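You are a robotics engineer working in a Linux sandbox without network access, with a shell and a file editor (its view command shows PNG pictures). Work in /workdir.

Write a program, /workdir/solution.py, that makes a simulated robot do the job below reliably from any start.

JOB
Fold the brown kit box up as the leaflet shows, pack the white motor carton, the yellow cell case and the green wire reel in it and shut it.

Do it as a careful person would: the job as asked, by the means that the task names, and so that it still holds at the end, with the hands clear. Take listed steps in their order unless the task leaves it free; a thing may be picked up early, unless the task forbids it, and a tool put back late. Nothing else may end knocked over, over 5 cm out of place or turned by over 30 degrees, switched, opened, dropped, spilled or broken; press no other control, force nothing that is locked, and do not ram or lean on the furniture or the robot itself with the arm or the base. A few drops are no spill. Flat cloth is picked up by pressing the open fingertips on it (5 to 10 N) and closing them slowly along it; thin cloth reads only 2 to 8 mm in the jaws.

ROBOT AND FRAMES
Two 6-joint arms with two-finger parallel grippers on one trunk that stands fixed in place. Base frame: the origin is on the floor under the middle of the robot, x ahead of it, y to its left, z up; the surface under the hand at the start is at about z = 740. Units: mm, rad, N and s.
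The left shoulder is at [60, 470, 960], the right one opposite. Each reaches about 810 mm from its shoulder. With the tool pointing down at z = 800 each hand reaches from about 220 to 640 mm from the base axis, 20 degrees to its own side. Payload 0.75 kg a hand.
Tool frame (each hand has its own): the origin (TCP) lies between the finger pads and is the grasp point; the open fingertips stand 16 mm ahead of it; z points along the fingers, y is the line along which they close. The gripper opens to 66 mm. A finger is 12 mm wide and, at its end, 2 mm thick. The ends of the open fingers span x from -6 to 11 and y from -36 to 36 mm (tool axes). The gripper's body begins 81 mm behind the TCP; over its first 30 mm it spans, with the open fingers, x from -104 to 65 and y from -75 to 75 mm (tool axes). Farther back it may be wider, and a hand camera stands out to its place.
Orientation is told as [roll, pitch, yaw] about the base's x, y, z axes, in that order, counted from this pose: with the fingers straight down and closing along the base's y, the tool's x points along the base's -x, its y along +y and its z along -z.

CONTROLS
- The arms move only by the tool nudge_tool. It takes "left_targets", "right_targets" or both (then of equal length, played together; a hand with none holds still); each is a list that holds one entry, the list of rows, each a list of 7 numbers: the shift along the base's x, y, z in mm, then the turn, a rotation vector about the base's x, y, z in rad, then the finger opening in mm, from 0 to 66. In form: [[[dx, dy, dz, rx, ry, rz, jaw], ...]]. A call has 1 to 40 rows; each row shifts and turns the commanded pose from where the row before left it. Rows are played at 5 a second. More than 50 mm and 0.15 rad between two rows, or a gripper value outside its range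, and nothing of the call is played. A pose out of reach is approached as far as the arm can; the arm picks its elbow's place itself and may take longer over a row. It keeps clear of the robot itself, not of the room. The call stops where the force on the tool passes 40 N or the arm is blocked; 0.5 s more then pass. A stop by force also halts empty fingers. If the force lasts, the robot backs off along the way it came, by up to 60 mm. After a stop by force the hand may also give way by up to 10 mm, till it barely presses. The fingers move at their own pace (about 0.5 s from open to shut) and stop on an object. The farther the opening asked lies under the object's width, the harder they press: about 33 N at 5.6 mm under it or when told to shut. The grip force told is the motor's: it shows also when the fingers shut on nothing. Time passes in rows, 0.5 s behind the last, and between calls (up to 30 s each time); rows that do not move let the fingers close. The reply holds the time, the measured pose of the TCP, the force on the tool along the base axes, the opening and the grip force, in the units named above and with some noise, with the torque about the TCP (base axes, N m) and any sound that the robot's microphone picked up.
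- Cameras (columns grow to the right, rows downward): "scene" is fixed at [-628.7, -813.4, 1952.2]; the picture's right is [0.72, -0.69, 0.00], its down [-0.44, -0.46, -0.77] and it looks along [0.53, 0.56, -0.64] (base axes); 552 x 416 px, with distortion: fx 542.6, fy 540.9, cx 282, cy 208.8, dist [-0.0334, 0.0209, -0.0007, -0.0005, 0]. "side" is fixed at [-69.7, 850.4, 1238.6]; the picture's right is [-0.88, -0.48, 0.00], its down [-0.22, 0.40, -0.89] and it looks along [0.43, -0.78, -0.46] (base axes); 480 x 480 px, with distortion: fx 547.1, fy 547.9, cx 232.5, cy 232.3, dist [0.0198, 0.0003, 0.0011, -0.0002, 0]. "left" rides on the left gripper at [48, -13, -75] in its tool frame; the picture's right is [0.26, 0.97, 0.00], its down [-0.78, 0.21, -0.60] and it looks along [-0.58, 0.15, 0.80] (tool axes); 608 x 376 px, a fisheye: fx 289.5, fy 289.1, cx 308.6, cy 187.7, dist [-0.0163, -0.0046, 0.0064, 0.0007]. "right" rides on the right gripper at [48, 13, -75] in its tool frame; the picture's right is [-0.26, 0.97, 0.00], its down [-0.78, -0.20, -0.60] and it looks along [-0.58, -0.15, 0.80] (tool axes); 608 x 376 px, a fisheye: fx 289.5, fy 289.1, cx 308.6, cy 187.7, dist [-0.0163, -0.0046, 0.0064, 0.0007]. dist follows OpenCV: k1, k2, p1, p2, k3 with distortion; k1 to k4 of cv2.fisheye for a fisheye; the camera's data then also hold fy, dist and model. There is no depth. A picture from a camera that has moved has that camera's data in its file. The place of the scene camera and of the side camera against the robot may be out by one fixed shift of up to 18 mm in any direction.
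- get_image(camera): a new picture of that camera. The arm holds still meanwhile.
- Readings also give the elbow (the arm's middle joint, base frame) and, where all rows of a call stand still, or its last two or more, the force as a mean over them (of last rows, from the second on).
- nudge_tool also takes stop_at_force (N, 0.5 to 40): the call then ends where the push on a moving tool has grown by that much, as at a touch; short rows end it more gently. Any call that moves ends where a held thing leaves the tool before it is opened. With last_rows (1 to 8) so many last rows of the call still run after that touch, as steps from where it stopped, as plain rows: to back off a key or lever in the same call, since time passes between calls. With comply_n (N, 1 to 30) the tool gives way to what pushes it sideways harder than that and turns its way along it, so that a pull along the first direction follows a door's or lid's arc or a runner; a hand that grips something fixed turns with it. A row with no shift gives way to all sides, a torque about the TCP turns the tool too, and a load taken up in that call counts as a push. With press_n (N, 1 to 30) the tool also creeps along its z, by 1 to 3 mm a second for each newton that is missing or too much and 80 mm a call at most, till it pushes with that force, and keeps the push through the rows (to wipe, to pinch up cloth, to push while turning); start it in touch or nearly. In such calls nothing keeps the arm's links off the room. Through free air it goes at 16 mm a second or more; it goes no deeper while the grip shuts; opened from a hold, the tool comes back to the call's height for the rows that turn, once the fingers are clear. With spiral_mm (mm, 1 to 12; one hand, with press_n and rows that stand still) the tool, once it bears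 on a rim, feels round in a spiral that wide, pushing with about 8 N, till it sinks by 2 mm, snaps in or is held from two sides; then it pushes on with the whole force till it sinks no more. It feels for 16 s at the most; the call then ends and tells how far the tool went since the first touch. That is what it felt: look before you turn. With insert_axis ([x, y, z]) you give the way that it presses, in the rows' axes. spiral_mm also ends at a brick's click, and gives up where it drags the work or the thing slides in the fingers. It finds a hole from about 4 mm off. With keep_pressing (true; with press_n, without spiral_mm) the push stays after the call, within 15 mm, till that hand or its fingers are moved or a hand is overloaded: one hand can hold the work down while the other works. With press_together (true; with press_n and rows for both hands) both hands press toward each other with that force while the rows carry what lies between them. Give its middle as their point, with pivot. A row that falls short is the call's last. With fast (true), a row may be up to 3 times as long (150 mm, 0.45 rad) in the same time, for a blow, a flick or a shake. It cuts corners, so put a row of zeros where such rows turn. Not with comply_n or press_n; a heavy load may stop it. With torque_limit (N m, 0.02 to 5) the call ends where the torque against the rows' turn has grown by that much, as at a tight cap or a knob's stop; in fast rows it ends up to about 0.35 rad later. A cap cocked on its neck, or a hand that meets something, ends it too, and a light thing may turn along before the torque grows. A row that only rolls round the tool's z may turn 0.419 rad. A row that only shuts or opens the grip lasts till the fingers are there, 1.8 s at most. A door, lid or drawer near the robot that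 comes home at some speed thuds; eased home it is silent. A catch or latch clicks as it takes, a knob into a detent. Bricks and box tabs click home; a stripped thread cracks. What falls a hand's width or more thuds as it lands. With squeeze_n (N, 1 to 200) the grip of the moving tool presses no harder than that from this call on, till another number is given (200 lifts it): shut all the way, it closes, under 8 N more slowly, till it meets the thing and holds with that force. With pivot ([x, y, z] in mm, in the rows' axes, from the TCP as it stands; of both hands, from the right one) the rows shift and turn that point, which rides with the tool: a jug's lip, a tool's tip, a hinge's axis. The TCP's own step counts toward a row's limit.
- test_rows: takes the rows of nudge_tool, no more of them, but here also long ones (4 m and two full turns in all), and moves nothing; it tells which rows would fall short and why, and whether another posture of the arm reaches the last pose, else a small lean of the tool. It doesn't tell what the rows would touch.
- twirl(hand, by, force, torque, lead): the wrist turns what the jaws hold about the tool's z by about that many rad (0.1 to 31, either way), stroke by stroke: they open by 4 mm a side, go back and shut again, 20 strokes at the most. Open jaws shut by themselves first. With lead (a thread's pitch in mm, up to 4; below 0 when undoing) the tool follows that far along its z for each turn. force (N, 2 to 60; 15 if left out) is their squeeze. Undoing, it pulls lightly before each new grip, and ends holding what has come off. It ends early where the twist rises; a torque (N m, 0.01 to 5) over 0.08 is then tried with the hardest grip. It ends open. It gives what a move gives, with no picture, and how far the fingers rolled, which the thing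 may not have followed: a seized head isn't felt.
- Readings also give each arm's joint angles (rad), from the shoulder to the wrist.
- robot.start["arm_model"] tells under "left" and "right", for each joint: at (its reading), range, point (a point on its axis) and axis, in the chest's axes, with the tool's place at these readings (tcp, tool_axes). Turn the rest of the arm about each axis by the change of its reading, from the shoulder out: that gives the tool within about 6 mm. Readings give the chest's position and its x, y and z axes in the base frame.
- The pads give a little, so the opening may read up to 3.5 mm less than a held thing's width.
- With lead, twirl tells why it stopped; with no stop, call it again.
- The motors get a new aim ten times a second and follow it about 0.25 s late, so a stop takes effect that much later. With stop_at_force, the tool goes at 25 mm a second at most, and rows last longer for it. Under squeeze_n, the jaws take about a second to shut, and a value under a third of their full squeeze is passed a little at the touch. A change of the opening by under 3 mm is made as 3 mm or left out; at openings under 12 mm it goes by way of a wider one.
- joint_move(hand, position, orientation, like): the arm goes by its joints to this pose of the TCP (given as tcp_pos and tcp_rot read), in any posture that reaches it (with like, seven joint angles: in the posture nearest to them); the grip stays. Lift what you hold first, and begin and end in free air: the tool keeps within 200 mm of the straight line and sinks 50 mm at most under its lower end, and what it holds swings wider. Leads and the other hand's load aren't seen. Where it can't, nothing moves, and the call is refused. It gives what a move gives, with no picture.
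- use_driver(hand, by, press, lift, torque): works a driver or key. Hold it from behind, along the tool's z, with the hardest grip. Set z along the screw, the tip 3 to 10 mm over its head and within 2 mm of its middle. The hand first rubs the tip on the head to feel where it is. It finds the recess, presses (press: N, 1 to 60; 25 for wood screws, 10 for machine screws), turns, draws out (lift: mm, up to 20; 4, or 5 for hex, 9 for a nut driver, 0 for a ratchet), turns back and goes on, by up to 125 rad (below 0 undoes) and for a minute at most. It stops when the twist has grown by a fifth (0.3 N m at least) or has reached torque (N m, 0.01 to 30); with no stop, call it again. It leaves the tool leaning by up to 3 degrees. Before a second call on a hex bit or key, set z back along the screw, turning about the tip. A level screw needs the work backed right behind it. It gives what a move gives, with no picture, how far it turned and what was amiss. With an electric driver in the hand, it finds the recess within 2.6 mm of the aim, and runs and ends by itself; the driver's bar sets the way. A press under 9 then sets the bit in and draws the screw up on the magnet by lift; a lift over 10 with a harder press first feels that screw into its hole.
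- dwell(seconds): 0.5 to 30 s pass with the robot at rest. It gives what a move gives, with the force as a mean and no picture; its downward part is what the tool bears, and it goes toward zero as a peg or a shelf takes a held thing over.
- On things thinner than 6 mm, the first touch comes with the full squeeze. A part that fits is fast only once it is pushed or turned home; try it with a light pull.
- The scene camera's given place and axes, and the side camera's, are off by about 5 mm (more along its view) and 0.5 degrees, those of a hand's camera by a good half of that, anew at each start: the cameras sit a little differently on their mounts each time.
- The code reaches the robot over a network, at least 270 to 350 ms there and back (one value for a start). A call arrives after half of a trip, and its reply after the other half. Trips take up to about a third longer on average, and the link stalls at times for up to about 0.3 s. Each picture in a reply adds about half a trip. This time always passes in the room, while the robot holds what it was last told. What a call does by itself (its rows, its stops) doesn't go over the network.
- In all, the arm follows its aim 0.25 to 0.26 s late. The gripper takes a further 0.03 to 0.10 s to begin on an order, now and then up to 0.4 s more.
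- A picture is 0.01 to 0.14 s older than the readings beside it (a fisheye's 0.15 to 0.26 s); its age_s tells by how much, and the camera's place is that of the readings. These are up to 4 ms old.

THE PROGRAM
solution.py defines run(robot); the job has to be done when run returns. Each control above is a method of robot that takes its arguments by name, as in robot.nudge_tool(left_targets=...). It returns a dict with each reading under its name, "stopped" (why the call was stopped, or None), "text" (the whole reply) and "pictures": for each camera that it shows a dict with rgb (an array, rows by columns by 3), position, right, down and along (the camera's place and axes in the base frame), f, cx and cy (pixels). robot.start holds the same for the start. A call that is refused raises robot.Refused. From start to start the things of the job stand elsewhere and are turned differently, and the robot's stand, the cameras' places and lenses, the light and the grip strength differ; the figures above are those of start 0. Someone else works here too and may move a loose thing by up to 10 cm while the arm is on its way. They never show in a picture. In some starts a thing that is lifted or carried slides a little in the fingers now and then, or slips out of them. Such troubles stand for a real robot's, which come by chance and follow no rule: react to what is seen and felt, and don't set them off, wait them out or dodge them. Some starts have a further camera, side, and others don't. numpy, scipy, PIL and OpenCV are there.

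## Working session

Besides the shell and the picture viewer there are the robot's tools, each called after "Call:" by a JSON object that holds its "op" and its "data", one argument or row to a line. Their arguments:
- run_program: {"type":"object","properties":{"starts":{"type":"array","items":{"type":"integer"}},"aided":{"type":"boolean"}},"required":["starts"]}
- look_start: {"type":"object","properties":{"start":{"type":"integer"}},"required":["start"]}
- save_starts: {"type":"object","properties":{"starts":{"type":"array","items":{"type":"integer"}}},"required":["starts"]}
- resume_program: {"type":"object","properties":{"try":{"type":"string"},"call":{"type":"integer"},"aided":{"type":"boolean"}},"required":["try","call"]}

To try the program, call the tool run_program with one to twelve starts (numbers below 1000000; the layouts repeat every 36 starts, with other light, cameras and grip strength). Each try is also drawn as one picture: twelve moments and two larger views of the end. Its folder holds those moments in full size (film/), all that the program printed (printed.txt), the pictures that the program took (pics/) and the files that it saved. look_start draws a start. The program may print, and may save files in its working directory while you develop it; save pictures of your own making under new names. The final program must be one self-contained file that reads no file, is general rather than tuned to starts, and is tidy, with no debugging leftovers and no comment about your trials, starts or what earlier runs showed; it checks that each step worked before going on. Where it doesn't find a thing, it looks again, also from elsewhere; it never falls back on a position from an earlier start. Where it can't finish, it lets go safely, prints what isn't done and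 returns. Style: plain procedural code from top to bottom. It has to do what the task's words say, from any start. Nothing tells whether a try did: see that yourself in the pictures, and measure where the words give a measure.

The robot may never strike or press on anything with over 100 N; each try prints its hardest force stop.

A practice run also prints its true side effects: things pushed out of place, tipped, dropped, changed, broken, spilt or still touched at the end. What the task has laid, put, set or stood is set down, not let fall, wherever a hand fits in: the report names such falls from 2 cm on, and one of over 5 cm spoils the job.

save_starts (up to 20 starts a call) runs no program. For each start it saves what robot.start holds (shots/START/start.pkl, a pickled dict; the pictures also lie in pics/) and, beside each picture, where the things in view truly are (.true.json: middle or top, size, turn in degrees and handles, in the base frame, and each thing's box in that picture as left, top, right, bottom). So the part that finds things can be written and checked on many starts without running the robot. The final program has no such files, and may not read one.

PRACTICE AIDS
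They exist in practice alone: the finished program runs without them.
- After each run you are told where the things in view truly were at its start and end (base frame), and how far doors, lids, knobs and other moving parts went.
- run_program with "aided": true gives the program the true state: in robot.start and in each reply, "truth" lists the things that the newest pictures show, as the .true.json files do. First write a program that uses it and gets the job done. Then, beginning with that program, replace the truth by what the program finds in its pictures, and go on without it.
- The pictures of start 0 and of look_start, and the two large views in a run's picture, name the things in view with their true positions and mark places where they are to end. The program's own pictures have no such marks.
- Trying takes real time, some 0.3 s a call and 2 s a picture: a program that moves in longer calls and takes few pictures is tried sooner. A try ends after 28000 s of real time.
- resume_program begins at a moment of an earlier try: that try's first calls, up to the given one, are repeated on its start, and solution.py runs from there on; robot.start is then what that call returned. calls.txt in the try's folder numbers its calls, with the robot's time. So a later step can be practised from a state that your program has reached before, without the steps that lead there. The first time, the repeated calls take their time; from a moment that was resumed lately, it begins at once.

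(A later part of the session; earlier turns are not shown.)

Call:
{"op": "run_program", "data": {
  "starts": [126,127,128,129,130,131,132,133,134,135,136,137]
}}

```text
start 126: the program ran to its end; ended at 1253 s after 650 calls; force stops 0; side effects: none; picture: runs/158_start126/film.png
truly, at the start (base frame, mm): brown kit box middle [417.0, 59.0, 741.0], turned 147.0 degrees; white motor carton middle [591.0, 256.0, 755.0], turned 127.0 degrees; brown kit box inside top [416.0, 58.0, 743.0], turned 147.0 degrees; yellow cell case middle [433.0, -476.0, 751.0], turned 100.0 degrees; green wire reel middle [323.0, 306.0, 754.0], turned 72.0 degrees; brown kit box lid middle [292.0, -131.0, 741.0], turned to 0.0 degrees (shut 90.0, open 0.0); brown kit box left lid wing middle [375.0, -189.0, 741.0], turned to 0.0 degrees (shut 90.0, open 0.0); brown kit box back wall middle [353.0, -38.0, 741.0], turned to -0.0 degrees (shut 90.0, open 0.0); brown kit box left back ear middle [446.0, -99.0, 741.0], turned to 0.0 degrees (shut 90.0, open 0.0); brown kit box lid flap middle [234.0, -220.0, 741.0], turned to 0.0 degrees (shut 90.0, open 0.0); brown kit box right lid wing middle [206.0, -78.0, 741.0], turned to 0.0 degrees (shut 90.0, open 0.0); brown kit box right front ear middle [389.0, 218.0, 741.0], turned to -0.0 degrees (shut 90.0, open 0.0); brown kit box right back ear middle [261.0, 23.0, 741.0], turned to 0.0 degrees (shut 90.0, open 0.0); brown kit box right side middle [324.0, 120.0, 741.0], turned to 0.0 degrees (shut 90.0, open 0.0); brown kit box front wall middle [481.0, 156.0, 741.0], turned to -0.0 degrees (shut 90.0, open 0.0); brown kit box wall top middle [496.0, 180.0, 741.0], turned to -0.0 degrees (shut 90.0, open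 0.0)
truly, at the end (base frame, mm): brown kit box middle [464.0, 15.0, 741.0], turned 90.0 degrees; white motor carton middle [481.0, 48.0, 758.0], turned 1.0 degrees; brown kit box inside top [462.0, 15.0, 743.0], turned 90.0 degrees; yellow cell case middle [477.0, -17.0, 754.0], turned -179.0 degrees; green wire reel middle [407.0, 15.0, 757.0], turned 88.0 degrees; brown kit box right side middle [463.0, 102.0, 766.0], turned to 90.4 degrees (shut 90.0, open 0.0); brown kit box right lid wing middle [461.0, 98.0, 768.0], turned to 87.9 degrees (shut 90.0, open 0.0); brown kit box left lid wing middle [462.0, -67.0, 768.0], turned to 88.1 degrees (shut 90.0, open 0.0); brown kit box left side middle [464.0, -70.0, 766.0], turned to 91.3 degrees (shut 90.0, open 0.0); brown kit box right back ear middle [375.0, 74.0, 766.0], turned to 89.6 degrees (shut 90.0, open 0.0); brown kit box left back ear middle [376.0, -44.0, 765.0], turned to 89.6 degrees (shut 90.0, open 0.0); brown kit box right front ear middle [552.0, 73.0, 766.0], turned to 89.6 degrees (shut 90.0, open 0.0); brown kit box lid middle [459.0, 15.0, 788.0], turned to 91.8 degrees (shut 90.0, open 0.0); brown kit box left front ear middle [553.0, -41.0, 765.0], turned to 89.6 degrees (shut 90.0, open 0.0); brown kit box back wall middle [372.0, 15.0, 766.0], turned to 90.1 degrees (shut 90.0, open 0.0); brown kit box wall top middle [552.0, 16.0, 791.0], turned to 87.5 degrees (shut 90.0, open 0.0)
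truly, parts that move: brown kit box lid turns from 90 (shut) to 0 (open) degrees: 0 at the start, -1.2 to 91.8 on the way, 91.8 at the end; brown kit box left lid wing turns from 90 (shut) to 0 (open) degrees: 0 at the start, 0 to 128 on the way, 88.1 at the end; brown kit box back wall turns from 90 (shut) to 0 (open) degrees: -0 at the start, -2.3 to 90.5 on the way, 90.1 at the end; brown kit box left back ear turns from 90 (shut) to 0 (open) degrees: 0 at the start, -75.4 to 155.3 on the way, 89.6 at the end; brown kit box lid flap turns from 90 (shut) to 0 (open) degrees: 0 at the start, 0 to 162.4 on the way, 93.6 at the end; brown kit box right lid wing turns from 90 (shut) to 0 (open) degrees: 0 at the start, 0 to 129.4 on the way, 87.9 at the end; brown kit box right front ear turns from 90 (shut) to 0 (open) degrees: -0 at the start, -73.9 to 154.7 on the way, 89.6 at the end; brown kit box right back ear turns from 90 (shut) to 0 (open) degrees: 0 at the start, -73.9 to 155 on the way, 89.6 at the end
The box is folded, packed and shut.

start 127: the program ran to its end; ended at 1253 s after 649 calls; force stops 0; side effects: none; picture: runs/158_start127/film.png
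truly, at the start (base frame, mm): brown kit box middle [347.0, 132.0, 741.0], turned -177.0 degrees; white motor carton middle [327.0, 372.0, 755.0], turned 163.0 degrees; brown kit box inside top [347.0, 130.0, 743.0], turned -177.0 degrees; yellow cell case middle [319.0, -289.0, 751.0], turned 30.0 degrees; green wire reel middle [346.0, 499.0, 754.0], turned 62.0 degrees; brown kit box right back ear middle [241.0, 11.0, 741.0], turned to 0.0 degrees (shut 90.0, open 0.0); brown kit box back wall middle [352.0, 16.0, 741.0], turned to -0.0 degrees (shut 90.0, open 0.0); brown kit box right side middle [236.0, 126.0, 741.0], turned to 0.0 degrees (shut 90.0, open 0.0); brown kit box right lid wing middle [257.0, -103.0, 741.0], turned to 0.0 degrees (shut 90.0, open 0.0); brown kit box lid middle [358.0, -95.0, 741.0], turned to 0.0 degrees (shut 90.0, open 0.0); brown kit box left back ear middle [463.0, 22.0, 741.0], turned to 0.0 degrees (shut 90.0, open 0.0); brown kit box left side middle [458.0, 137.0, 741.0], turned to 0.0 degrees (shut 90.0, open 0.0); brown kit box left lid wing middle [459.0, -94.0, 741.0], turned to 0.0 degrees (shut 90.0, open 0.0); brown kit box right front ear middle [230.0, 244.0, 741.0], turned to -0.0 degrees (shut 90.0, open 0.0); brown kit box front wall middle [341.0, 248.0, 741.0], turned to -0.0 degrees (shut 90.0, open 0.0); brown kit box inner wall middle [339.0, 303.0, 741.0], turned to 0.0 degrees (shut 90.0, open 0.0)
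truly, at the end (base frame, mm): brown kit box middle [460.0, 17.0, 741.0], turned 91.0 degrees; white motor carton middle [475.0, 50.0, 758.0], turned 0.0 degrees; brown kit box inside top [458.0, 17.0, 743.0], turned 91.0 degrees; yellow cell case middle [478.0, -17.0, 754.0], turned -179.0 degrees; green wire reel middle [405.0, 18.0, 757.0], turned 62.0 degrees; brown kit box right lid wing middle [457.0, 100.0, 769.0], turned to 88.0 degrees (shut 90.0, open 0.0); brown kit box right side middle [459.0, 103.0, 766.0], turned to 90.6 degrees (shut 90.0, open 0.0); brown kit box left lid wing middle [458.0, -66.0, 769.0], turned to 88.1 degrees (shut 90.0, open 0.0); brown kit box left side middle [461.0, -69.0, 766.0], turned to 91.3 degrees (shut 90.0, open 0.0); brown kit box right back ear middle [371.0, 75.0, 766.0], turned to 89.6 degrees (shut 90.0, open 0.0); brown kit box left back ear middle [372.0, -42.0, 765.0], turned to 89.6 degrees (shut 90.0, open 0.0); brown kit box right front ear middle [548.0, 75.0, 766.0], turned to 89.6 degrees (shut 90.0, open 0.0); brown kit box lid middle [455.0, 17.0, 788.0], turned to 91.8 degrees (shut 90.0, open 0.0); brown kit box left front ear middle [549.0, -39.0, 765.0], turned to 89.6 degrees (shut 90.0, open 0.0); brown kit box back wall middle [368.0, 16.0, 766.0], turned to 89.9 degrees (shut 90.0, open 0.0); brown kit box wall top middle [548.0, 18.0, 791.0], turned to 89.6 degrees (shut 90.0, open 0.0)
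truly, parts that move: brown kit box right back ear turns from 90 (shut) to 0 (open) degrees: 0 at the start, -72.1 to 155.2 on the way, 89.6 at the end; brown kit box back wall turns from 90 (shut) to 0 (open) degrees: -0 at the start, -2.3 to 90.5 on the way, 89.9 at the end; brown kit box right side turns from 90 (shut) to 0 (open) degrees: 0 at the start, 0 to 159 on the way, 90.6 at the end; brown kit box right lid wing turns from 90 (shut) to 0 (open) degrees: 0 at the start, 0 to 129.3 on the way, 88 at the end; brown kit box lid turns from 90 (shut) to 0 (open) degrees: 0 at the start, -1.2 to 91.9 on the way, 91.8 at the end; brown kit box left back ear turns from 90 (shut) to 0 (open) degrees: 0 at the start, -77.5 to 154.7 on the way, 89.6 at the end; brown kit box left side turns from 90 (shut) to 0 (open) degrees: 0 at the start, 0 to 160.7 on the way, 91.3 at the end; brown kit box left lid wing turns from 90 (shut) to 0 (open) degrees: 0 at the start, 0 to 128.1 on the way, 88.1 at the end
The box is folded, packed and shut.

start 128: the program ran to its end; ended at 1264 s after 678 calls; force stops 0; side effects: none; picture: runs/158_start128/film.png
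truly, at the start (base frame, mm): brown kit box middle [470.0, 195.0, 741.0], turned 156.0 degrees; white motor carton middle [656.0, 336.0, 755.0], turned 106.0 degrees; brown kit box inside top [469.0, 193.0, 743.0], turned 156.0 degrees; yellow cell case middle [459.0, -307.0, 751.0], turned -147.0 degrees; green wire reel middle [366.0, 370.0, 754.0], turned -66.0 degrees; brown kit box right lid wing middle [283.0, 26.0, 741.0], turned to 0.0 degrees (shut 90.0, open 0.0); brown kit box right front ear middle [417.0, 348.0, 741.0], turned to -0.0 degrees (shut 90.0, open 0.0); brown kit box right side middle [369.0, 240.0, 741.0], turned to 0.0 degrees (shut 90.0, open 0.0); brown kit box lid middle [377.0, -12.0, 741.0], turned to 0.0 degrees (shut 90.0, open 0.0); brown kit box lid flap middle [333.0, -110.0, 741.0], turned to 0.0 degrees (shut 90.0, open 0.0); brown kit box front wall middle [518.0, 301.0, 741.0], turned to -0.0 degrees (shut 90.0, open 0.0); brown kit box wall top middle [529.0, 326.0, 741.0], turned to -0.0 degrees (shut 90.0, open 0.0); brown kit box inner wall middle [540.0, 351.0, 741.0], turned to 0.0 degrees (shut 90.0, open 0.0); brown kit box right back ear middle [321.0, 135.0, 741.0], turned to 0.0 degrees (shut 90.0, open 0.0); brown kit box back wall middle [422.0, 89.0, 741.0], turned to -0.0 degrees (shut 90.0, open 0.0); brown kit box left lid wing middle [468.0, -57.0, 741.0], turned to 0.0 degrees (shut 90.0, open 0.0)
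truly, at the end (base frame, mm): brown kit box middle [459.0, 10.0, 741.0], turned 92.0 degrees; white motor carton middle [476.0, 44.0, 758.0], turned 1.0 degrees; brown kit box inside top [457.0, 10.0, 743.0], turned 92.0 degrees; yellow cell case middle [481.0, -23.0, 754.0], turned -179.0 degrees; green wire reel middle [409.0, 10.0, 757.0], turned -49.0 degrees; brown kit box right side middle [456.0, 97.0, 766.0], turned to 90.3 degrees (shut 90.0, open 0.0); brown kit box right lid wing middle [454.0, 93.0, 768.0], turned to 87.9 degrees (shut 90.0, open 0.0); brown kit box left lid wing middle [459.0, -72.0, 769.0], turned to 88.1 degrees (shut 90.0, open 0.0); brown kit box left side middle [462.0, -75.0, 766.0], turned to 91.3 degrees (shut 90.0, open 0.0); brown kit box right back ear middle [369.0, 67.0, 766.0], turned to 89.7 degrees (shut 90.0, open 0.0); brown kit box left back ear middle [372.0, -51.0, 765.0], turned to 89.7 degrees (shut 90.0, open 0.0); brown kit box right front ear middle [546.0, 70.0, 766.0], turned to 89.6 degrees (shut 90.0, open 0.0); brown kit box lid middle [454.0, 10.0, 788.0], turned to 91.7 degrees (shut 90.0, open 0.0); brown kit box left front ear middle [549.0, -44.0, 765.0], turned to 89.6 degrees (shut 90.0, open 0.0); brown kit box back wall middle [367.0, 8.0, 766.0], turned to 90.1 degrees (shut 90.0, open 0.0); brown kit box wall top middle [547.0, 13.0, 791.0], turned to 87.9 degrees (shut 90.0, open 0.0)
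truly, parts that move: brown kit box right lid wing turns from 90 (shut) to 0 (open) degrees: 0 at the start, 0 to 129.1 on the way, 87.9 at the end; brown kit box right front ear turns from 90 (shut) to 0 (open) degrees: -0 at the start, -76.6 to 154.4 on the way, 89.6 at the end; brown kit box right side turns from 90 (shut) to 0 (open) degrees: 0 at the start, 0 to 160.4 on the way, 90.3 at the end; brown kit box lid turns from 90 (shut) to 0 (open) degrees: 0 at the start, -1.2 to 91.8 on the way, 91.7 at the end; brown kit box lid flap turns from 90 (shut) to 0 (open) degrees: 0 at the start, 0 to 166.2 on the way, 95.6 at the end; brown kit box front wall turns from 90 (shut) to 0 (open) degrees: -0 at the start, -8.2 to 90.7 on the way, 89.4 at the end; brown kit box wall top turns from 90 (shut) to 0 (open) degrees: -0 at the start, -0.1 to 90.4 on the way, 87.9 at the end; brown kit box inner wall turns from 90 (shut) to 0 (open) degrees: 0 at the start, 0 to 139.3 on the way, 91.3 at the end
The box is folded, packed and shut.

start 129: the program ran to its end; ended at 1324 s after 674 calls; force stops 1, the hardest at 40 N; side effects: none; picture: runs/158_start129/film.png
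truly, at the start (base frame, mm): brown kit box middle [381.0, 94.0, 741.0], turned -173.0 degrees; white motor carton middle [355.0, 332.0, 755.0], turned 76.0 degrees; brown kit box inside top [381.0, 92.0, 743.0], turned -173.0 degrees; yellow cell case middle [362.0, -436.0, 751.0], turned -22.0 degrees; green wire reel middle [326.0, 450.0, 754.0], turned -23.0 degrees; brown kit box back wall middle [394.0, -22.0, 741.0], turned to -0.0 degrees (shut 90.0, open 0.0); brown kit box right back ear middle [284.0, -34.0, 741.0], turned to 0.0 degrees (shut 90.0, open 0.0); brown kit box inner wall middle [361.0, 264.0, 741.0], turned to 0.0 degrees (shut 90.0, open 0.0); brown kit box lid middle [407.0, -132.0, 741.0], turned to 0.0 degrees (shut 90.0, open 0.0); brown kit box right lid wing middle [307.0, -147.0, 741.0], turned to 0.0 degrees (shut 90.0, open 0.0); brown kit box wall top middle [364.0, 237.0, 741.0], turned to -0.0 degrees (shut 90.0, open 0.0); brown kit box front wall middle [367.0, 209.0, 741.0], turned to -0.0 degrees (shut 90.0, open 0.0); brown kit box left front ear middle [477.0, 223.0, 741.0], turned to -0.0 degrees (shut 90.0, open 0.0); brown kit box right side middle [270.0, 81.0, 741.0], turned to 0.0 degrees (shut 90.0, open 0.0); brown kit box left back ear middle [504.0, -8.0, 741.0], turned to 0.0 degrees (shut 90.0, open 0.0); brown kit box left lid wing middle [508.0, -123.0, 741.0], turned to 0.0 degrees (shut 90.0, open 0.0)
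truly, at the end (base frame, mm): brown kit box middle [473.0, 10.0, 741.0], turned 89.0 degrees; white motor carton middle [492.0, 42.0, 758.0], turned -1.0 degrees; brown kit box inside top [471.0, 10.0, 743.0], turned 89.0 degrees; yellow cell case middle [491.0, -27.0, 754.0], turned 180.0 degrees; green wire reel middle [422.0, 12.0, 757.0], turned -23.0 degrees; brown kit box right lid wing middle [472.0, 92.0, 768.0], turned to 87.9 degrees (shut 90.0, open 0.0); brown kit box right side middle [474.0, 96.0, 766.0], turned to 90.5 degrees (shut 90.0, open 0.0); brown kit box left lid wing middle [469.0, -73.0, 768.0], turned to 88.1 degrees (shut 90.0, open 0.0); brown kit box left side middle [471.0, -76.0, 766.0], turned to 91.2 degrees (shut 90.0, open 0.0); brown kit box right back ear middle [385.0, 70.0, 766.0], turned to 89.7 degrees (shut 90.0, open 0.0); brown kit box left back ear middle [383.0, -47.0, 765.0], turned to 89.8 degrees (shut 90.0, open 0.0); brown kit box lid middle [468.0, 10.0, 788.0], turned to 91.8 degrees (shut 90.0, open 0.0); brown kit box right front ear middle [562.0, 65.0, 766.0], turned to 89.6 degrees (shut 90.0, open 0.0); brown kit box left front ear middle [560.0, -49.0, 765.0], turned to 89.6 degrees (shut 90.0, open 0.0); brown kit box back wall middle [381.0, 11.0, 766.0], turned to 90.1 degrees (shut 90.0, open 0.0); brown kit box wall top middle [561.0, 8.0, 790.0], turned to 90.7 degrees (shut 90.0, open 0.0)
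truly, parts that move: brown kit box back wall turns from 90 (shut) to 0 (open) degrees: -0 at the start, -2.2 to 90.5 on the way, 90.1 at the end; brown kit box right back ear turns from 90 (shut) to 0 (open) degrees: 0 at the start, -77.1 to 154.1 on the way, 89.7 at the end; brown kit box inner wall turns from 90 (shut) to 0 (open) degrees: 0 at the start, 0 to 139.5 on the way, 88.4 at the end; brown kit box lid turns from 90 (shut) to 0 (open) degrees: 0 at the start, -1.1 to 91.8 on the way, 91.8 at the end; brown kit box right lid wing turns from 90 (shut) to 0 (open) degrees: 0 at the start, 0 to 129 on the way, 87.9 at the end; brown kit box wall top turns from 90 (shut) to 0 (open) degrees: -0 at the start, -0.1 to 95 on the way, 90.7 at the end; brown kit box front wall turns from 90 (shut) to 0 (open) degrees: -0 at the start, -1.6 to 90.7 on the way, 89.4 at the end; brown kit box left front ear turns from 90 (shut) to 0 (open) degrees: -0 at the start, -76.8 to 154.3 on the way, 89.6 at the end
folding the side+ panel: stopped in row 18 (left hand): the force on the tool passed its limit at 40 N (the readings are from after the stop); the commanded pose is now the measured one
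The box is folded, packed and shut.

start 130: the program ran to its end; ended at 1215 s after 649 calls; force stops 0; side effects: none; picture: runs/158_start130/film.png
truly, at the start (base frame, mm): brown kit box middle [459.0, 155.0, 741.0], turned -173.0 degrees; white motor carton middle [367.0, 404.0, 755.0], turned 84.0 degrees; brown kit box inside top [459.0, 153.0, 743.0], turned -173.0 degrees; yellow cell case middle [476.0, -411.0, 751.0], turned 143.0 degrees; green wire reel middle [454.0, 404.0, 754.0], turned 111.0 degrees; brown kit box inner wall middle [437.0, 325.0, 741.0], turned to 0.0 degrees (shut 90.0, open 0.0); brown kit box wall top middle [440.0, 298.0, 741.0], turned to -0.0 degrees (shut 90.0, open 0.0); brown kit box front wall middle [444.0, 270.0, 741.0], turned to -0.0 degrees (shut 90.0, open 0.0); brown kit box right lid wing middle [388.0, -87.0, 741.0], turned to 0.0 degrees (shut 90.0, open 0.0); brown kit box right front ear middle [334.0, 257.0, 741.0], turned to -0.0 degrees (shut 90.0, open 0.0); brown kit box right back ear middle [364.0, 26.0, 741.0], turned to 0.0 degrees (shut 90.0, open 0.0); brown kit box lid middle [488.0, -70.0, 741.0], turned to 0.0 degrees (shut 90.0, open 0.0); brown kit box left front ear middle [554.0, 286.0, 741.0], turned to -0.0 degrees (shut 90.0, open 0.0); brown kit box back wall middle [474.0, 40.0, 741.0], turned to -0.0 degrees (shut 90.0, open 0.0); brown kit box right side middle [349.0, 141.0, 741.0], turned to 0.0 degrees (shut 90.0, open 0.0); brown kit box lid flap middle [502.0, -176.0, 741.0], turned to 0.0 degrees (shut 90.0, open 0.0)
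truly, at the end (base frame, mm): brown kit box middle [469.0, 13.0, 741.0], turned 90.0 degrees; white motor carton middle [487.0, 45.0, 758.0], turned 0.0 degrees; brown kit box inside top [468.0, 13.0, 743.0], turned 90.0 degrees; yellow cell case middle [489.0, -19.0, 754.0], turned -180.0 degrees; green wire reel middle [415.0, 12.0, 757.0], turned 125.0 degrees; brown kit box right lid wing middle [466.0, 96.0, 769.0], turned to 88.0 degrees (shut 90.0, open 0.0); brown kit box right side middle [469.0, 99.0, 766.0], turned to 91.0 degrees (shut 90.0, open 0.0); brown kit box left lid wing middle [467.0, -70.0, 769.0], turned to 88.1 degrees (shut 90.0, open 0.0); brown kit box left side middle [470.0, -73.0, 766.0], turned to 91.2 degrees (shut 90.0, open 0.0); brown kit box right back ear middle [380.0, 71.0, 765.0], turned to 89.6 degrees (shut 90.0, open 0.0); brown kit box left back ear middle [381.0, -46.0, 765.0], turned to 89.6 degrees (shut 90.0, open 0.0); brown kit box right front ear middle [557.0, 71.0, 766.0], turned to 89.6 degrees (shut 90.0, open 0.0); brown kit box lid middle [464.0, 13.0, 788.0], turned to 92.0 degrees (shut 90.0, open 0.0); brown kit box left front ear middle [558.0, -43.0, 765.0], turned to 89.6 degrees (shut 90.0, open 0.0); brown kit box back wall middle [378.0, 12.0, 766.0], turned to 89.7 degrees (shut 90.0, open 0.0); brown kit box wall top middle [558.0, 14.0, 791.0], turned to 88.0 degrees (shut 90.0, open 0.0)
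truly, parts that move: brown kit box inner wall turns from 90 (shut) to 0 (open) degrees: 0 at the start, 0 to 140.7 on the way, 91.2 at the end; brown kit box wall top turns from 90 (shut) to 0 (open) degrees: -0 at the start, -0.3 to 90.6 on the way, 88 at the end; brown kit box front wall turns from 90 (shut) to 0 (open) degrees: -0 at the start, -4.9 to 90.7 on the way, 89.4 at the end; brown kit box right lid wing turns from 90 (shut) to 0 (open) degrees: 0 at the start, 0 to 129.1 on the way, 88 at the end; brown kit box right front ear turns from 90 (shut) to 0 (open) degrees: -0 at the start, -70.2 to 154.6 on the way, 89.6 at the end; brown kit box right back ear turns from 90 (shut) to 0 (open) degrees: 0 at the start, -70.2 to 154.1 on the way, 89.6 at the end; brown kit box lid turns from 90 (shut) to 0 (open) degrees: 0 at the start, -1.2 to 92.1 on the way, 92 at the end; brown kit box left front ear turns from 90 (shut) to 0 (open) degrees: -0 at the start, -74.4 to 155.2 on the way, 89.6 at the end
packing the wire reel: the wire reel is not in the fingers
The box is folded, packed and shut.

start 131: the program ran to its end; ended at 1226 s after 662 calls; force stops 1, the hardest at 40 N; side effects: none; picture: runs/158_start131/film.png
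truly, at the start (base frame, mm): brown kit box middle [421.0, 124.0, 741.0], turned 159.0 degrees; white motor carton middle [525.0, 350.0, 755.0], turned 141.0 degrees; brown kit box inside top [420.0, 123.0, 743.0], turned 159.0 degrees; yellow cell case middle [407.0, -469.0, 751.0], turned -96.0 degrees; green wire reel middle [288.0, 405.0, 754.0], turned 58.0 degrees; brown kit box right lid wing middle [243.0, -54.0, 741.0], turned to 0.0 degrees (shut 90.0, open 0.0); brown kit box lid middle [339.0, -88.0, 741.0], turned to 0.0 degrees (shut 90.0, open 0.0); brown kit box right back ear middle [276.0, 56.0, 741.0], turned to 0.0 degrees (shut 90.0, open 0.0); brown kit box back wall middle [379.0, 16.0, 741.0], turned to -0.0 degrees (shut 90.0, open 0.0); brown kit box lid flap middle [300.0, -187.0, 741.0], turned to 0.0 degrees (shut 90.0, open 0.0); brown kit box right front ear middle [360.0, 274.0, 741.0], turned to -0.0 degrees (shut 90.0, open 0.0); brown kit box left lid wing middle [432.0, -127.0, 741.0], turned to 0.0 degrees (shut 90.0, open 0.0); brown kit box left back ear middle [482.0, -24.0, 741.0], turned to 0.0 degrees (shut 90.0, open 0.0); brown kit box wall top middle [473.0, 259.0, 741.0], turned to -0.0 degrees (shut 90.0, open 0.0); brown kit box inner wall middle [483.0, 284.0, 741.0], turned to 0.0 degrees (shut 90.0, open 0.0); brown kit box front wall middle [463.0, 233.0, 741.0], turned to -0.0 degrees (shut 90.0, open 0.0)
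truly, at the end (base frame, mm): brown kit box middle [458.0, 23.0, 741.0], turned 92.0 degrees; white motor carton middle [474.0, 56.0, 758.0], turned 2.0 degrees; brown kit box inside top [456.0, 23.0, 743.0], turned 92.0 degrees; yellow cell case middle [474.0, -10.0, 754.0], turned -179.0 degrees; green wire reel middle [404.0, 23.0, 757.0], turned 74.0 degrees; brown kit box right lid wing middle [453.0, 105.0, 769.0], turned to 88.0 degrees (shut 90.0, open 0.0); brown kit box right side middle [455.0, 109.0, 766.0], turned to 90.9 degrees (shut 90.0, open 0.0); brown kit box left lid wing middle [458.0, -60.0, 769.0], turned to 88.1 degrees (shut 90.0, open 0.0); brown kit box left side middle [461.0, -63.0, 766.0], turned to 91.2 degrees (shut 90.0, open 0.0); brown kit box right back ear middle [368.0, 78.0, 766.0], turned to 89.6 degrees (shut 90.0, open 0.0); brown kit box left back ear middle [372.0, -39.0, 765.0], turned to 89.6 degrees (shut 90.0, open 0.0); brown kit box right front ear middle [544.0, 83.0, 766.0], turned to 89.6 degrees (shut 90.0, open 0.0); brown kit box lid middle [453.0, 23.0, 788.0], turned to 91.8 degrees (shut 90.0, open 0.0); brown kit box left front ear middle [548.0, -31.0, 765.0], turned to 89.6 degrees (shut 90.0, open 0.0); brown kit box back wall middle [366.0, 20.0, 766.0], turned to 89.9 degrees (shut 90.0, open 0.0); brown kit box wall top middle [546.0, 26.0, 791.0], turned to 88.6 degrees (shut 90.0, open 0.0)
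truly, parts that move: brown kit box right lid wing turns from 90 (shut) to 0 (open) degrees: 0 at the start, 0 to 129.4 on the way, 88 at the end; brown kit box lid turns from 90 (shut) to 0 (open) degrees: 0 at the start, -1.2 to 91.9 on the way, 91.8 at the end; brown kit box right back ear turns from 90 (shut) to 0 (open) degrees: 0 at the start, -75.4 to 154.8 on the way, 89.6 at the end; brown kit box back wall turns from 90 (shut) to 0 (open) degrees: -0 at the start, -2.3 to 90.5 on the way, 89.9 at the end; brown kit box lid flap turns from 90 (shut) to 0 (open) degrees: 0 at the start, 0 to 169.9 on the way, 97 at the end; brown kit box right front ear turns from 90 (shut) to 0 (open) degrees: -0 at the start, -75.4 to 155 on the way, 89.6 at the end; brown kit box left lid wing turns from 90 (shut) to 0 (open) degrees: 0 at the start, 0 to 128.7 on the way, 88.1 at the end; brown kit box left back ear turns from 90 (shut) to 0 (open) degrees: 0 at the start, -74.4 to 154.1 on the way, 89.6 at the end
pressing the tabs home: the robot has eased off
pressing the tabs home: stopped in row 3 (right hand): the force on the tool passed its limit at 40 N (the readings are from after the stop); the commanded pose is now the measured one
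The box is folded, packed and shut.

start 132: the program ran to its end; ended at 1274 s after 667 calls; force stops 0; side effects: none; picture: runs/158_start132/film.png
truly, at the start (base frame, mm): brown kit box middle [381.0, 131.0, 741.0], turned -165.0 degrees; white motor carton middle [327.0, 343.0, 755.0], turned -169.0 degrees; brown kit box inside top [382.0, 130.0, 743.0], turned -165.0 degrees; yellow cell case middle [473.0, -378.0, 751.0], turned 140.0 degrees; green wire reel middle [435.0, 473.0, 754.0], turned -85.0 degrees; brown kit box right back ear middle [303.0, -9.0, 741.0], turned to 0.0 degrees (shut 90.0, open 0.0); brown kit box right lid wing middle [342.0, -117.0, 741.0], turned to 0.0 degrees (shut 90.0, open 0.0); brown kit box right side middle [274.0, 103.0, 741.0], turned to 0.0 degrees (shut 90.0, open 0.0); brown kit box back wall middle [411.0, 19.0, 741.0], turned to 0.0 degrees (shut 90.0, open 0.0); brown kit box lid middle [439.0, -88.0, 741.0], turned to 0.0 degrees (shut 90.0, open 0.0); brown kit box left front ear middle [459.0, 273.0, 741.0], turned to -0.0 degrees (shut 90.0, open 0.0); brown kit box inner wall middle [337.0, 297.0, 741.0], turned to -0.0 degrees (shut 90.0, open 0.0); brown kit box wall top middle [344.0, 271.0, 741.0], turned to -0.0 degrees (shut 90.0, open 0.0); brown kit box front wall middle [352.0, 244.0, 741.0], turned to -0.0 degrees (shut 90.0, open 0.0); brown kit box right front ear middle [244.0, 217.0, 741.0], turned to -0.0 degrees (shut 90.0, open 0.0); brown kit box left back ear middle [518.0, 48.0, 741.0], turned to 0.0 degrees (shut 90.0, open 0.0)
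truly, at the end (base frame, mm): brown kit box middle [455.0, 11.0, 741.0], turned 89.0 degrees; white motor carton middle [473.0, 43.0, 758.0], turned -1.0 degrees; brown kit box inside top [453.0, 11.0, 743.0], turned 89.0 degrees; yellow cell case middle [471.0, -21.0, 754.0], turned 179.0 degrees; green wire reel middle [401.0, 14.0, 757.0], turned -85.0 degrees; brown kit box right lid wing middle [454.0, 94.0, 769.0], turned to 87.9 degrees (shut 90.0, open 0.0); brown kit box right side middle [457.0, 97.0, 766.0], turned to 90.5 degrees (shut 90.0, open 0.0); brown kit box left lid wing middle [451.0, -71.0, 769.0], turned to 88.1 degrees (shut 90.0, open 0.0); brown kit box left side middle [453.0, -75.0, 766.0], turned to 91.3 degrees (shut 90.0, open 0.0); brown kit box right back ear middle [368.0, 72.0, 766.0], turned to 89.6 degrees (shut 90.0, open 0.0); brown kit box left back ear middle [365.0, -45.0, 765.0], turned to 89.6 degrees (shut 90.0, open 0.0); brown kit box right front ear middle [544.0, 66.0, 766.0], turned to 89.6 degrees (shut 90.0, open 0.0); brown kit box lid middle [450.0, 11.0, 788.0], turned to 91.7 degrees (shut 90.0, open 0.0); brown kit box left front ear middle [542.0, -48.0, 765.0], turned to 89.6 degrees (shut 90.0, open 0.0); brown kit box back wall middle [363.0, 13.0, 766.0], turned to 90.0 degrees (shut 90.0, open 0.0); brown kit box wall top middle [543.0, 9.0, 791.0], turned to 90.5 degrees (shut 90.0, open 0.0)
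truly, parts that move: brown kit box right back ear turns from 90 (shut) to 0 (open) degrees: 0 at the start, -74.4 to 154.3 on the way, 89.6 at the end; brown kit box right lid wing turns from 90 (shut) to 0 (open) degrees: 0 at the start, 0 to 129.5 on the way, 87.9 at the end; brown kit box right side turns from 90 (shut) to 0 (open) degrees: 0 at the start, 0 to 159.7 on the way, 90.5 at the end; brown kit box back wall turns from 90 (shut) to 0 (open) degrees: 0 at the start, -2.3 to 90.5 on the way, 90 at the end; brown kit box lid turns from 90 (shut) to 0 (open) degrees: 0 at the start, -1.2 to 91.8 on the way, 91.7 at the end; brown kit box left front ear turns from 90 (shut) to 0 (open) degrees: -0 at the start, -75.4 to 154.9 on the way, 89.6 at the end; brown kit box inner wall turns from 90 (shut) to 0 (open) degrees: -0 at the start, -0 to 138.6 on the way, 88.6 at the end; brown kit box wall top turns from 90 (shut) to 0 (open) degrees: -0 at the start, -0.1 to 95 on the way, 90.5 at the end
folding the side+ panel: the side+ panel slipped from the fingers
The box is folded, packed and shut.

start 133: the program ran to its end; ended at 1334 s after 665 calls; force stops 0; side effects: none; picture: runs/158_start133/film.png
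truly, at the start (base frame, mm): brown kit box middle [409.0, 84.0, 741.0], turned 158.0 degrees; white motor carton middle [381.0, 368.0, 755.0], turned 160.0 degrees; brown kit box inside top [408.0, 82.0, 743.0], turned 158.0 degrees; yellow cell case middle [359.0, -373.0, 751.0], turned 38.0 degrees; green wire reel middle [600.0, 307.0, 754.0], turned 99.0 degrees; brown kit box back wall middle [366.0, -24.0, 741.0], turned to -0.0 degrees (shut 90.0, open 0.0); brown kit box lid middle [326.0, -128.0, 741.0], turned to 0.0 degrees (shut 90.0, open 0.0); brown kit box right back ear middle [263.0, 17.0, 741.0], turned to 0.0 degrees (shut 90.0, open 0.0); brown kit box left back ear middle [470.0, -65.0, 741.0], turned to 0.0 degrees (shut 90.0, open 0.0); brown kit box right lid wing middle [230.0, -94.0, 741.0], turned to 0.0 degrees (shut 90.0, open 0.0); brown kit box left lid wing middle [418.0, -168.0, 741.0], turned to 0.0 degrees (shut 90.0, open 0.0); brown kit box right side middle [306.0, 125.0, 741.0], turned to 0.0 degrees (shut 90.0, open 0.0); brown kit box left side middle [512.0, 43.0, 741.0], turned to 0.0 degrees (shut 90.0, open 0.0); brown kit box lid flap middle [286.0, -227.0, 741.0], turned to 0.0 degrees (shut 90.0, open 0.0); brown kit box right front ear middle [349.0, 234.0, 741.0], turned to -0.0 degrees (shut 90.0, open 0.0); brown kit box front wall middle [452.0, 192.0, 741.0], turned to -0.0 degrees (shut 90.0, open 0.0)
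truly, at the end (base frame, mm): brown kit box middle [462.0, 18.0, 741.0], turned 89.0 degrees; white motor carton middle [478.0, 53.0, 758.0], turned 0.0 degrees; brown kit box inside top [460.0, 18.0, 743.0], turned 89.0 degrees; yellow cell case middle [478.0, -17.0, 754.0], turned 179.0 degrees; green wire reel middle [410.0, 20.0, 757.0], turned 129.0 degrees; brown kit box right lid wing middle [460.0, 101.0, 769.0], turned to 88.0 degrees (shut 90.0, open 0.0); brown kit box right side middle [463.0, 104.0, 766.0], turned to 90.5 degrees (shut 90.0, open 0.0); brown kit box left lid wing middle [458.0, -65.0, 769.0], turned to 88.1 degrees (shut 90.0, open 0.0); brown kit box left side middle [461.0, -68.0, 766.0], turned to 91.3 degrees (shut 90.0, open 0.0); brown kit box right back ear middle [374.0, 78.0, 766.0], turned to 89.6 degrees (shut 90.0, open 0.0); brown kit box left back ear middle [372.0, -39.0, 765.0], turned to 89.6 degrees (shut 90.0, open 0.0); brown kit box lid middle [456.0, 18.0, 788.0], turned to 91.9 degrees (shut 90.0, open 0.0); brown kit box right front ear middle [551.0, 74.0, 766.0], turned to 89.6 degrees (shut 90.0, open 0.0); brown kit box left front ear middle [549.0, -40.0, 765.0], turned to 89.6 degrees (shut 90.0, open 0.0); brown kit box back wall middle [370.0, 19.0, 766.0], turned to 89.8 degrees (shut 90.0, open 0.0); brown kit box wall top middle [550.0, 17.0, 791.0], turned to 90.5 degrees (shut 90.0, open 0.0)
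truly, parts that move: brown kit box back wall turns from 90 (shut) to 0 (open) degrees: -0 at the start, -2.2 to 90.5 on the way, 89.8 at the end; brown kit box lid turns from 90 (shut) to 0 (open) degrees: 0 at the start, -1.1 to 92 on the way, 91.9 at the end; brown kit box right back ear turns from 90 (shut) to 0 (open) degrees: 0 at the start, -74.1 to 154.2 on the way, 89.6 at the end; brown kit box left back ear turns from 90 (shut) to 0 (open) degrees: 0 at the start, -76.1 to 156.4 on the way, 89.6 at the end; brown kit box right lid wing turns from 90 (shut) to 0 (open) degrees: 0 at the start, 0 to 129.5 on the way, 88 at the end; brown kit box left lid wing turns from 90 (shut) to 0 (open) degrees: 0 at the start, 0 to 128.3 on the way, 88.1 at the end; brown kit box right side turns from 90 (shut) to 0 (open) degrees: 0 at the start, 0 to 159.6 on the way, 90.5 at the end; brown kit box left side turns from 90 (shut) to 0 (open) degrees: 0 at the start, 0 to 160.3 on the way, 91.3 at the end
The box is folded, packed and shut.

start 134: the program ran to its end; ended at 1234 s after 645 calls; force stops 0; side effects: none; picture: runs/158_start134/film.png
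truly, at the start (base frame, mm): brown kit box middle [414.0, 55.0, 741.0], turned 166.0 degrees; white motor carton middle [483.0, 336.0, 755.0], turned 172.0 degrees; brown kit box inside top [414.0, 53.0, 743.0], turned 166.0 degrees; yellow cell case middle [324.0, -419.0, 751.0], turned -168.0 degrees; green wire reel middle [366.0, 291.0, 754.0], turned -173.0 degrees; brown kit box inner wall middle [456.0, 221.0, 741.0], turned to 0.0 degrees (shut 90.0, open 0.0); brown kit box wall top middle [450.0, 194.0, 741.0], turned to -0.0 degrees (shut 90.0, open 0.0); brown kit box front wall middle [443.0, 167.0, 741.0], turned to -0.0 degrees (shut 90.0, open 0.0); brown kit box right front ear middle [335.0, 196.0, 741.0], turned to -0.0 degrees (shut 90.0, open 0.0); brown kit box right lid wing middle [260.0, -144.0, 741.0], turned to 0.0 degrees (shut 90.0, open 0.0); brown kit box right back ear middle [278.0, -30.0, 741.0], turned to 0.0 degrees (shut 90.0, open 0.0); brown kit box left front ear middle [551.0, 141.0, 741.0], turned to -0.0 degrees (shut 90.0, open 0.0); brown kit box lid middle [359.0, -166.0, 741.0], turned to 0.0 degrees (shut 90.0, open 0.0); brown kit box back wall middle [386.0, -58.0, 741.0], turned to -0.0 degrees (shut 90.0, open 0.0); brown kit box right side middle [307.0, 82.0, 741.0], turned to 0.0 degrees (shut 90.0, open 0.0); brown kit box lid flap middle [333.0, -269.0, 741.0], turned to 0.0 degrees (shut 90.0, open 0.0)
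truly, at the end (base frame, mm): brown kit box middle [457.0, 19.0, 741.0], turned 90.0 degrees; white motor carton middle [475.0, 52.0, 758.0], turned 0.0 degrees; brown kit box inside top [455.0, 19.0, 743.0], turned 90.0 degrees; yellow cell case middle [470.0, -14.0, 754.0], turned 0.0 degrees; green wire reel middle [404.0, 21.0, 757.0], turned -157.0 degrees; brown kit box right lid wing middle [455.0, 102.0, 769.0], turned to 87.9 degrees (shut 90.0, open 0.0); brown kit box right side middle [457.0, 106.0, 766.0], turned to 90.4 degrees (shut 90.0, open 0.0); brown kit box left lid wing middle [455.0, -63.0, 769.0], turned to 88.1 degrees (shut 90.0, open 0.0); brown kit box left side middle [457.0, -67.0, 766.0], turned to 91.3 degrees (shut 90.0, open 0.0); brown kit box right back ear middle [368.0, 78.0, 766.0], turned to 89.6 degrees (shut 90.0, open 0.0); brown kit box left back ear middle [369.0, -39.0, 765.0], turned to 89.6 degrees (shut 90.0, open 0.0); box leaflet middle [682.0, -127.0, 873.0], turned -97.0 degrees; brown kit box lid middle [452.0, 19.0, 788.0], turned to 91.7 degrees (shut 90.0, open 0.0); brown kit box right front ear middle [545.0, 77.0, 766.0], turned to 89.6 degrees (shut 90.0, open 0.0); brown kit box left front ear middle [546.0, -37.0, 765.0], turned to 89.6 degrees (shut 90.0, open 0.0); brown kit box back wall middle [365.0, 19.0, 766.0], turned to 89.9 degrees (shut 90.0, open 0.0)
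truly, parts that move: brown kit box inner wall turns from 90 (shut) to 0 (open) degrees: 0 at the start, 0 to 139.2 on the way, 89.7 at the end; brown kit box wall top turns from 90 (shut) to 0 (open) degrees: -0 at the start, -0.1 to 93.2 on the way, 89.5 at the end; brown kit box front wall turns from 90 (shut) to 0 (open) degrees: -0 at the start, -6.8 to 90.7 on the way, 89.4 at the end; brown kit box right front ear turns from 90 (shut) to 0 (open) degrees: -0 at the start, -74 to 154.7 on the way, 89.6 at the end; brown kit box right lid wing turns from 90 (shut) to 0 (open) degrees: 0 at the start, 0 to 129.5 on the way, 87.9 at the end; brown kit box right back ear turns from 90 (shut) to 0 (open) degrees: 0 at the start, -74 to 155.2 on the way, 89.6 at the end; brown kit box left front ear turns from 90 (shut) to 0 (open) degrees: -0 at the start, -73.5 to 154.6 on the way, 89.6 at the end; brown kit box lid turns from 90 (shut) to 0 (open) degrees: 0 at the start, -1.2 to 91.8 on the way, 91.7 at the end
The box is folded, packed and shut.

start 135: the program ran to its end; ended at 1203 s after 611 calls; force stops 0; side effects: none; picture: runs/158_start135/film.png
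truly, at the start (base frame, mm): brown kit box middle [463.0, 95.0, 741.0], turned 161.0 degrees; white motor carton middle [363.0, 373.0, 755.0], turned -31.0 degrees; brown kit box inside top [462.0, 94.0, 743.0], turned 161.0 degrees; yellow cell case middle [537.0, -413.0, 751.0], turned -107.0 degrees; green wire reel middle [521.0, 422.0, 754.0], turned -39.0 degrees; brown kit box right back ear middle [321.0, 21.0, 741.0], turned to 0.0 degrees (shut 90.0, open 0.0); brown kit box back wall middle [426.0, -15.0, 741.0], turned to -0.0 degrees (shut 90.0, open 0.0); brown kit box right lid wing middle [293.0, -91.0, 741.0], turned to 0.0 degrees (shut 90.0, open 0.0); brown kit box lid middle [390.0, -120.0, 741.0], turned to 0.0 degrees (shut 90.0, open 0.0); brown kit box right side middle [357.0, 131.0, 741.0], turned to 0.0 degrees (shut 90.0, open 0.0); brown kit box left lid wing middle [485.0, -155.0, 741.0], turned to 0.0 degrees (shut 90.0, open 0.0); brown kit box left back ear middle [531.0, -50.0, 741.0], turned to 0.0 degrees (shut 90.0, open 0.0); brown kit box lid flap middle [356.0, -221.0, 741.0], turned to 0.0 degrees (shut 90.0, open 0.0); brown kit box right front ear middle [395.0, 242.0, 741.0], turned to -0.0 degrees (shut 90.0, open 0.0); brown kit box front wall middle [500.0, 206.0, 741.0], turned to -0.0 degrees (shut 90.0, open 0.0); brown kit box left side middle [568.0, 60.0, 741.0], turned to 0.0 degrees (shut 90.0, open 0.0)
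truly, at the end (base frame, mm): brown kit box middle [464.0, 14.0, 741.0], turned 91.0 degrees; white motor carton middle [479.0, 47.0, 758.0], turned -179.0 degrees; brown kit box inside top [462.0, 14.0, 743.0], turned 91.0 degrees; yellow cell case middle [481.0, -19.0, 754.0], turned -180.0 degrees; green wire reel middle [409.0, 13.0, 757.0], turned -39.0 degrees; brown kit box right lid wing middle [460.0, 97.0, 769.0], turned to 87.9 degrees (shut 90.0, open 0.0); brown kit box right side middle [462.0, 100.0, 766.0], turned to 90.4 degrees (shut 90.0, open 0.0); brown kit box left lid wing middle [462.0, -69.0, 769.0], turned to 88.1 degrees (shut 90.0, open 0.0); brown kit box left side middle [465.0, -72.0, 766.0], turned to 91.3 degrees (shut 90.0, open 0.0); brown kit box right back ear middle [374.0, 72.0, 766.0], turned to 89.6 degrees (shut 90.0, open 0.0); brown kit box left back ear middle [376.0, -46.0, 765.0], turned to 89.6 degrees (shut 90.0, open 0.0); brown kit box right front ear middle [551.0, 72.0, 766.0], turned to 89.6 degrees (shut 90.0, open 0.0); brown kit box lid middle [459.0, 14.0, 788.0], turned to 91.7 degrees (shut 90.0, open 0.0); brown kit box left front ear middle [553.0, -42.0, 765.0], turned to 89.6 degrees (shut 90.0, open 0.0); brown kit box back wall middle [372.0, 13.0, 766.0], turned to 90.0 degrees (shut 90.0, open 0.0); brown kit box wall top middle [552.0, 15.0, 791.0], turned to 90.2 degrees (shut 90.0, open 0.0)
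truly, parts that move: brown kit box right back ear turns from 90 (shut) to 0 (open) degrees: 0 at the start, -75.8 to 154.7 on the way, 89.6 at the end; brown kit box back wall turns from 90 (shut) to 0 (open) degrees: -0 at the start, -2.3 to 90.5 on the way, 90 at the end; brown kit box right lid wing turns from 90 (shut) to 0 (open) degrees: 0 at the start, 0 to 129.2 on the way, 87.9 at the end; brown kit box lid turns from 90 (shut) to 0 (open) degrees: 0 at the start, -1.2 to 91.8 on the way, 91.7 at the end; brown kit box right side turns from 90 (shut) to 0 (open) degrees: 0 at the start, 0 to 160.1 on the way, 90.4 at the end; brown kit box left lid wing turns from 90 (shut) to 0 (open) degrees: 0 at the start, 0 to 128.5 on the way, 88.1 at the end; brown kit box left back ear turns from 90 (shut) to 0 (open) degrees: 0 at the start, -73.3 to 154.6 on the way, 89.6 at the end; brown kit box lid flap turns from 90 (shut) to 0 (open) degrees: 0 at the start, 0 to 161.4 on the way, 93.5 at the end
The box is folded, packed and shut.

start 136: the program ran to its end; ended at 1351 s after 690 calls; force stops 0; side effects: none; picture: runs/158_start136/film.png
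truly, at the start (base frame, mm): brown kit box middle [487.0, 108.0, 741.0], turned -174.0 degrees; white motor carton middle [480.0, 397.0, 755.0], turned 179.0 degrees; brown kit box inside top [487.0, 106.0, 743.0], turned -174.0 degrees; yellow cell case middle [549.0, -291.0, 751.0], turned 93.0 degrees; green wire reel middle [377.0, 510.0, 754.0], turned -12.0 degrees; brown kit box right back ear middle [387.0, -18.0, 741.0], turned to 0.0 degrees (shut 90.0, open 0.0); brown kit box right front ear middle [365.0, 214.0, 741.0], turned to -0.0 degrees (shut 90.0, open 0.0); brown kit box right side middle [376.0, 97.0, 741.0], turned to 0.0 degrees (shut 90.0, open 0.0); brown kit box inner wall middle [470.0, 279.0, 741.0], turned to 0.0 degrees (shut 90.0, open 0.0); brown kit box wall top middle [473.0, 252.0, 741.0], turned to -0.0 degrees (shut 90.0, open 0.0); brown kit box right lid wing middle [408.0, -131.0, 741.0], turned to 0.0 degrees (shut 90.0, open 0.0); brown kit box front wall middle [475.0, 224.0, 741.0], turned to -0.0 degrees (shut 90.0, open 0.0); brown kit box back wall middle [498.0, -8.0, 741.0], turned to -0.0 degrees (shut 90.0, open 0.0); brown kit box lid middle [509.0, -118.0, 741.0], turned to 0.0 degrees (shut 90.0, open 0.0); brown kit box left front ear middle [586.0, 236.0, 741.0], turned to -0.0 degrees (shut 90.0, open 0.0); brown kit box lid flap middle [519.0, -224.0, 741.0], turned to 0.0 degrees (shut 90.0, open 0.0)
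truly, at the end (base frame, mm): brown kit box middle [459.0, 21.0, 741.0], turned 91.0 degrees; white motor carton middle [475.0, 54.0, 758.0], turned 1.0 degrees; brown kit box inside top [458.0, 21.0, 743.0], turned 91.0 degrees; yellow cell case middle [479.0, -12.0, 754.0], turned 1.0 degrees; green wire reel middle [407.0, 21.0, 757.0], turned -9.0 degrees; brown kit box right side middle [457.0, 107.0, 766.0], turned to 90.6 degrees (shut 90.0, open 0.0); brown kit box right lid wing middle [455.0, 104.0, 768.0], turned to 88.0 degrees (shut 90.0, open 0.0); brown kit box left side middle [461.0, -65.0, 766.0], turned to 91.3 degrees (shut 90.0, open 0.0); brown kit box left lid wing middle [459.0, -62.0, 768.0], turned to 88.1 degrees (shut 90.0, open 0.0); brown kit box right back ear middle [369.0, 78.0, 766.0], turned to 89.7 degrees (shut 90.0, open 0.0); brown kit box left back ear middle [372.0, -40.0, 765.0], turned to 89.7 degrees (shut 90.0, open 0.0); brown kit box right front ear middle [546.0, 80.0, 766.0], turned to 89.6 degrees (shut 90.0, open 0.0); brown kit box lid middle [454.0, 21.0, 787.0], turned to 92.0 degrees (shut 90.0, open 0.0); brown kit box left front ear middle [549.0, -33.0, 765.0], turned to 89.6 degrees (shut 90.0, open 0.0); brown kit box back wall middle [368.0, 19.0, 766.0], turned to 90.1 degrees (shut 90.0, open 0.0); brown kit box wall top middle [548.0, 23.0, 791.0], turned to 87.1 degrees (shut 90.0, open 0.0)
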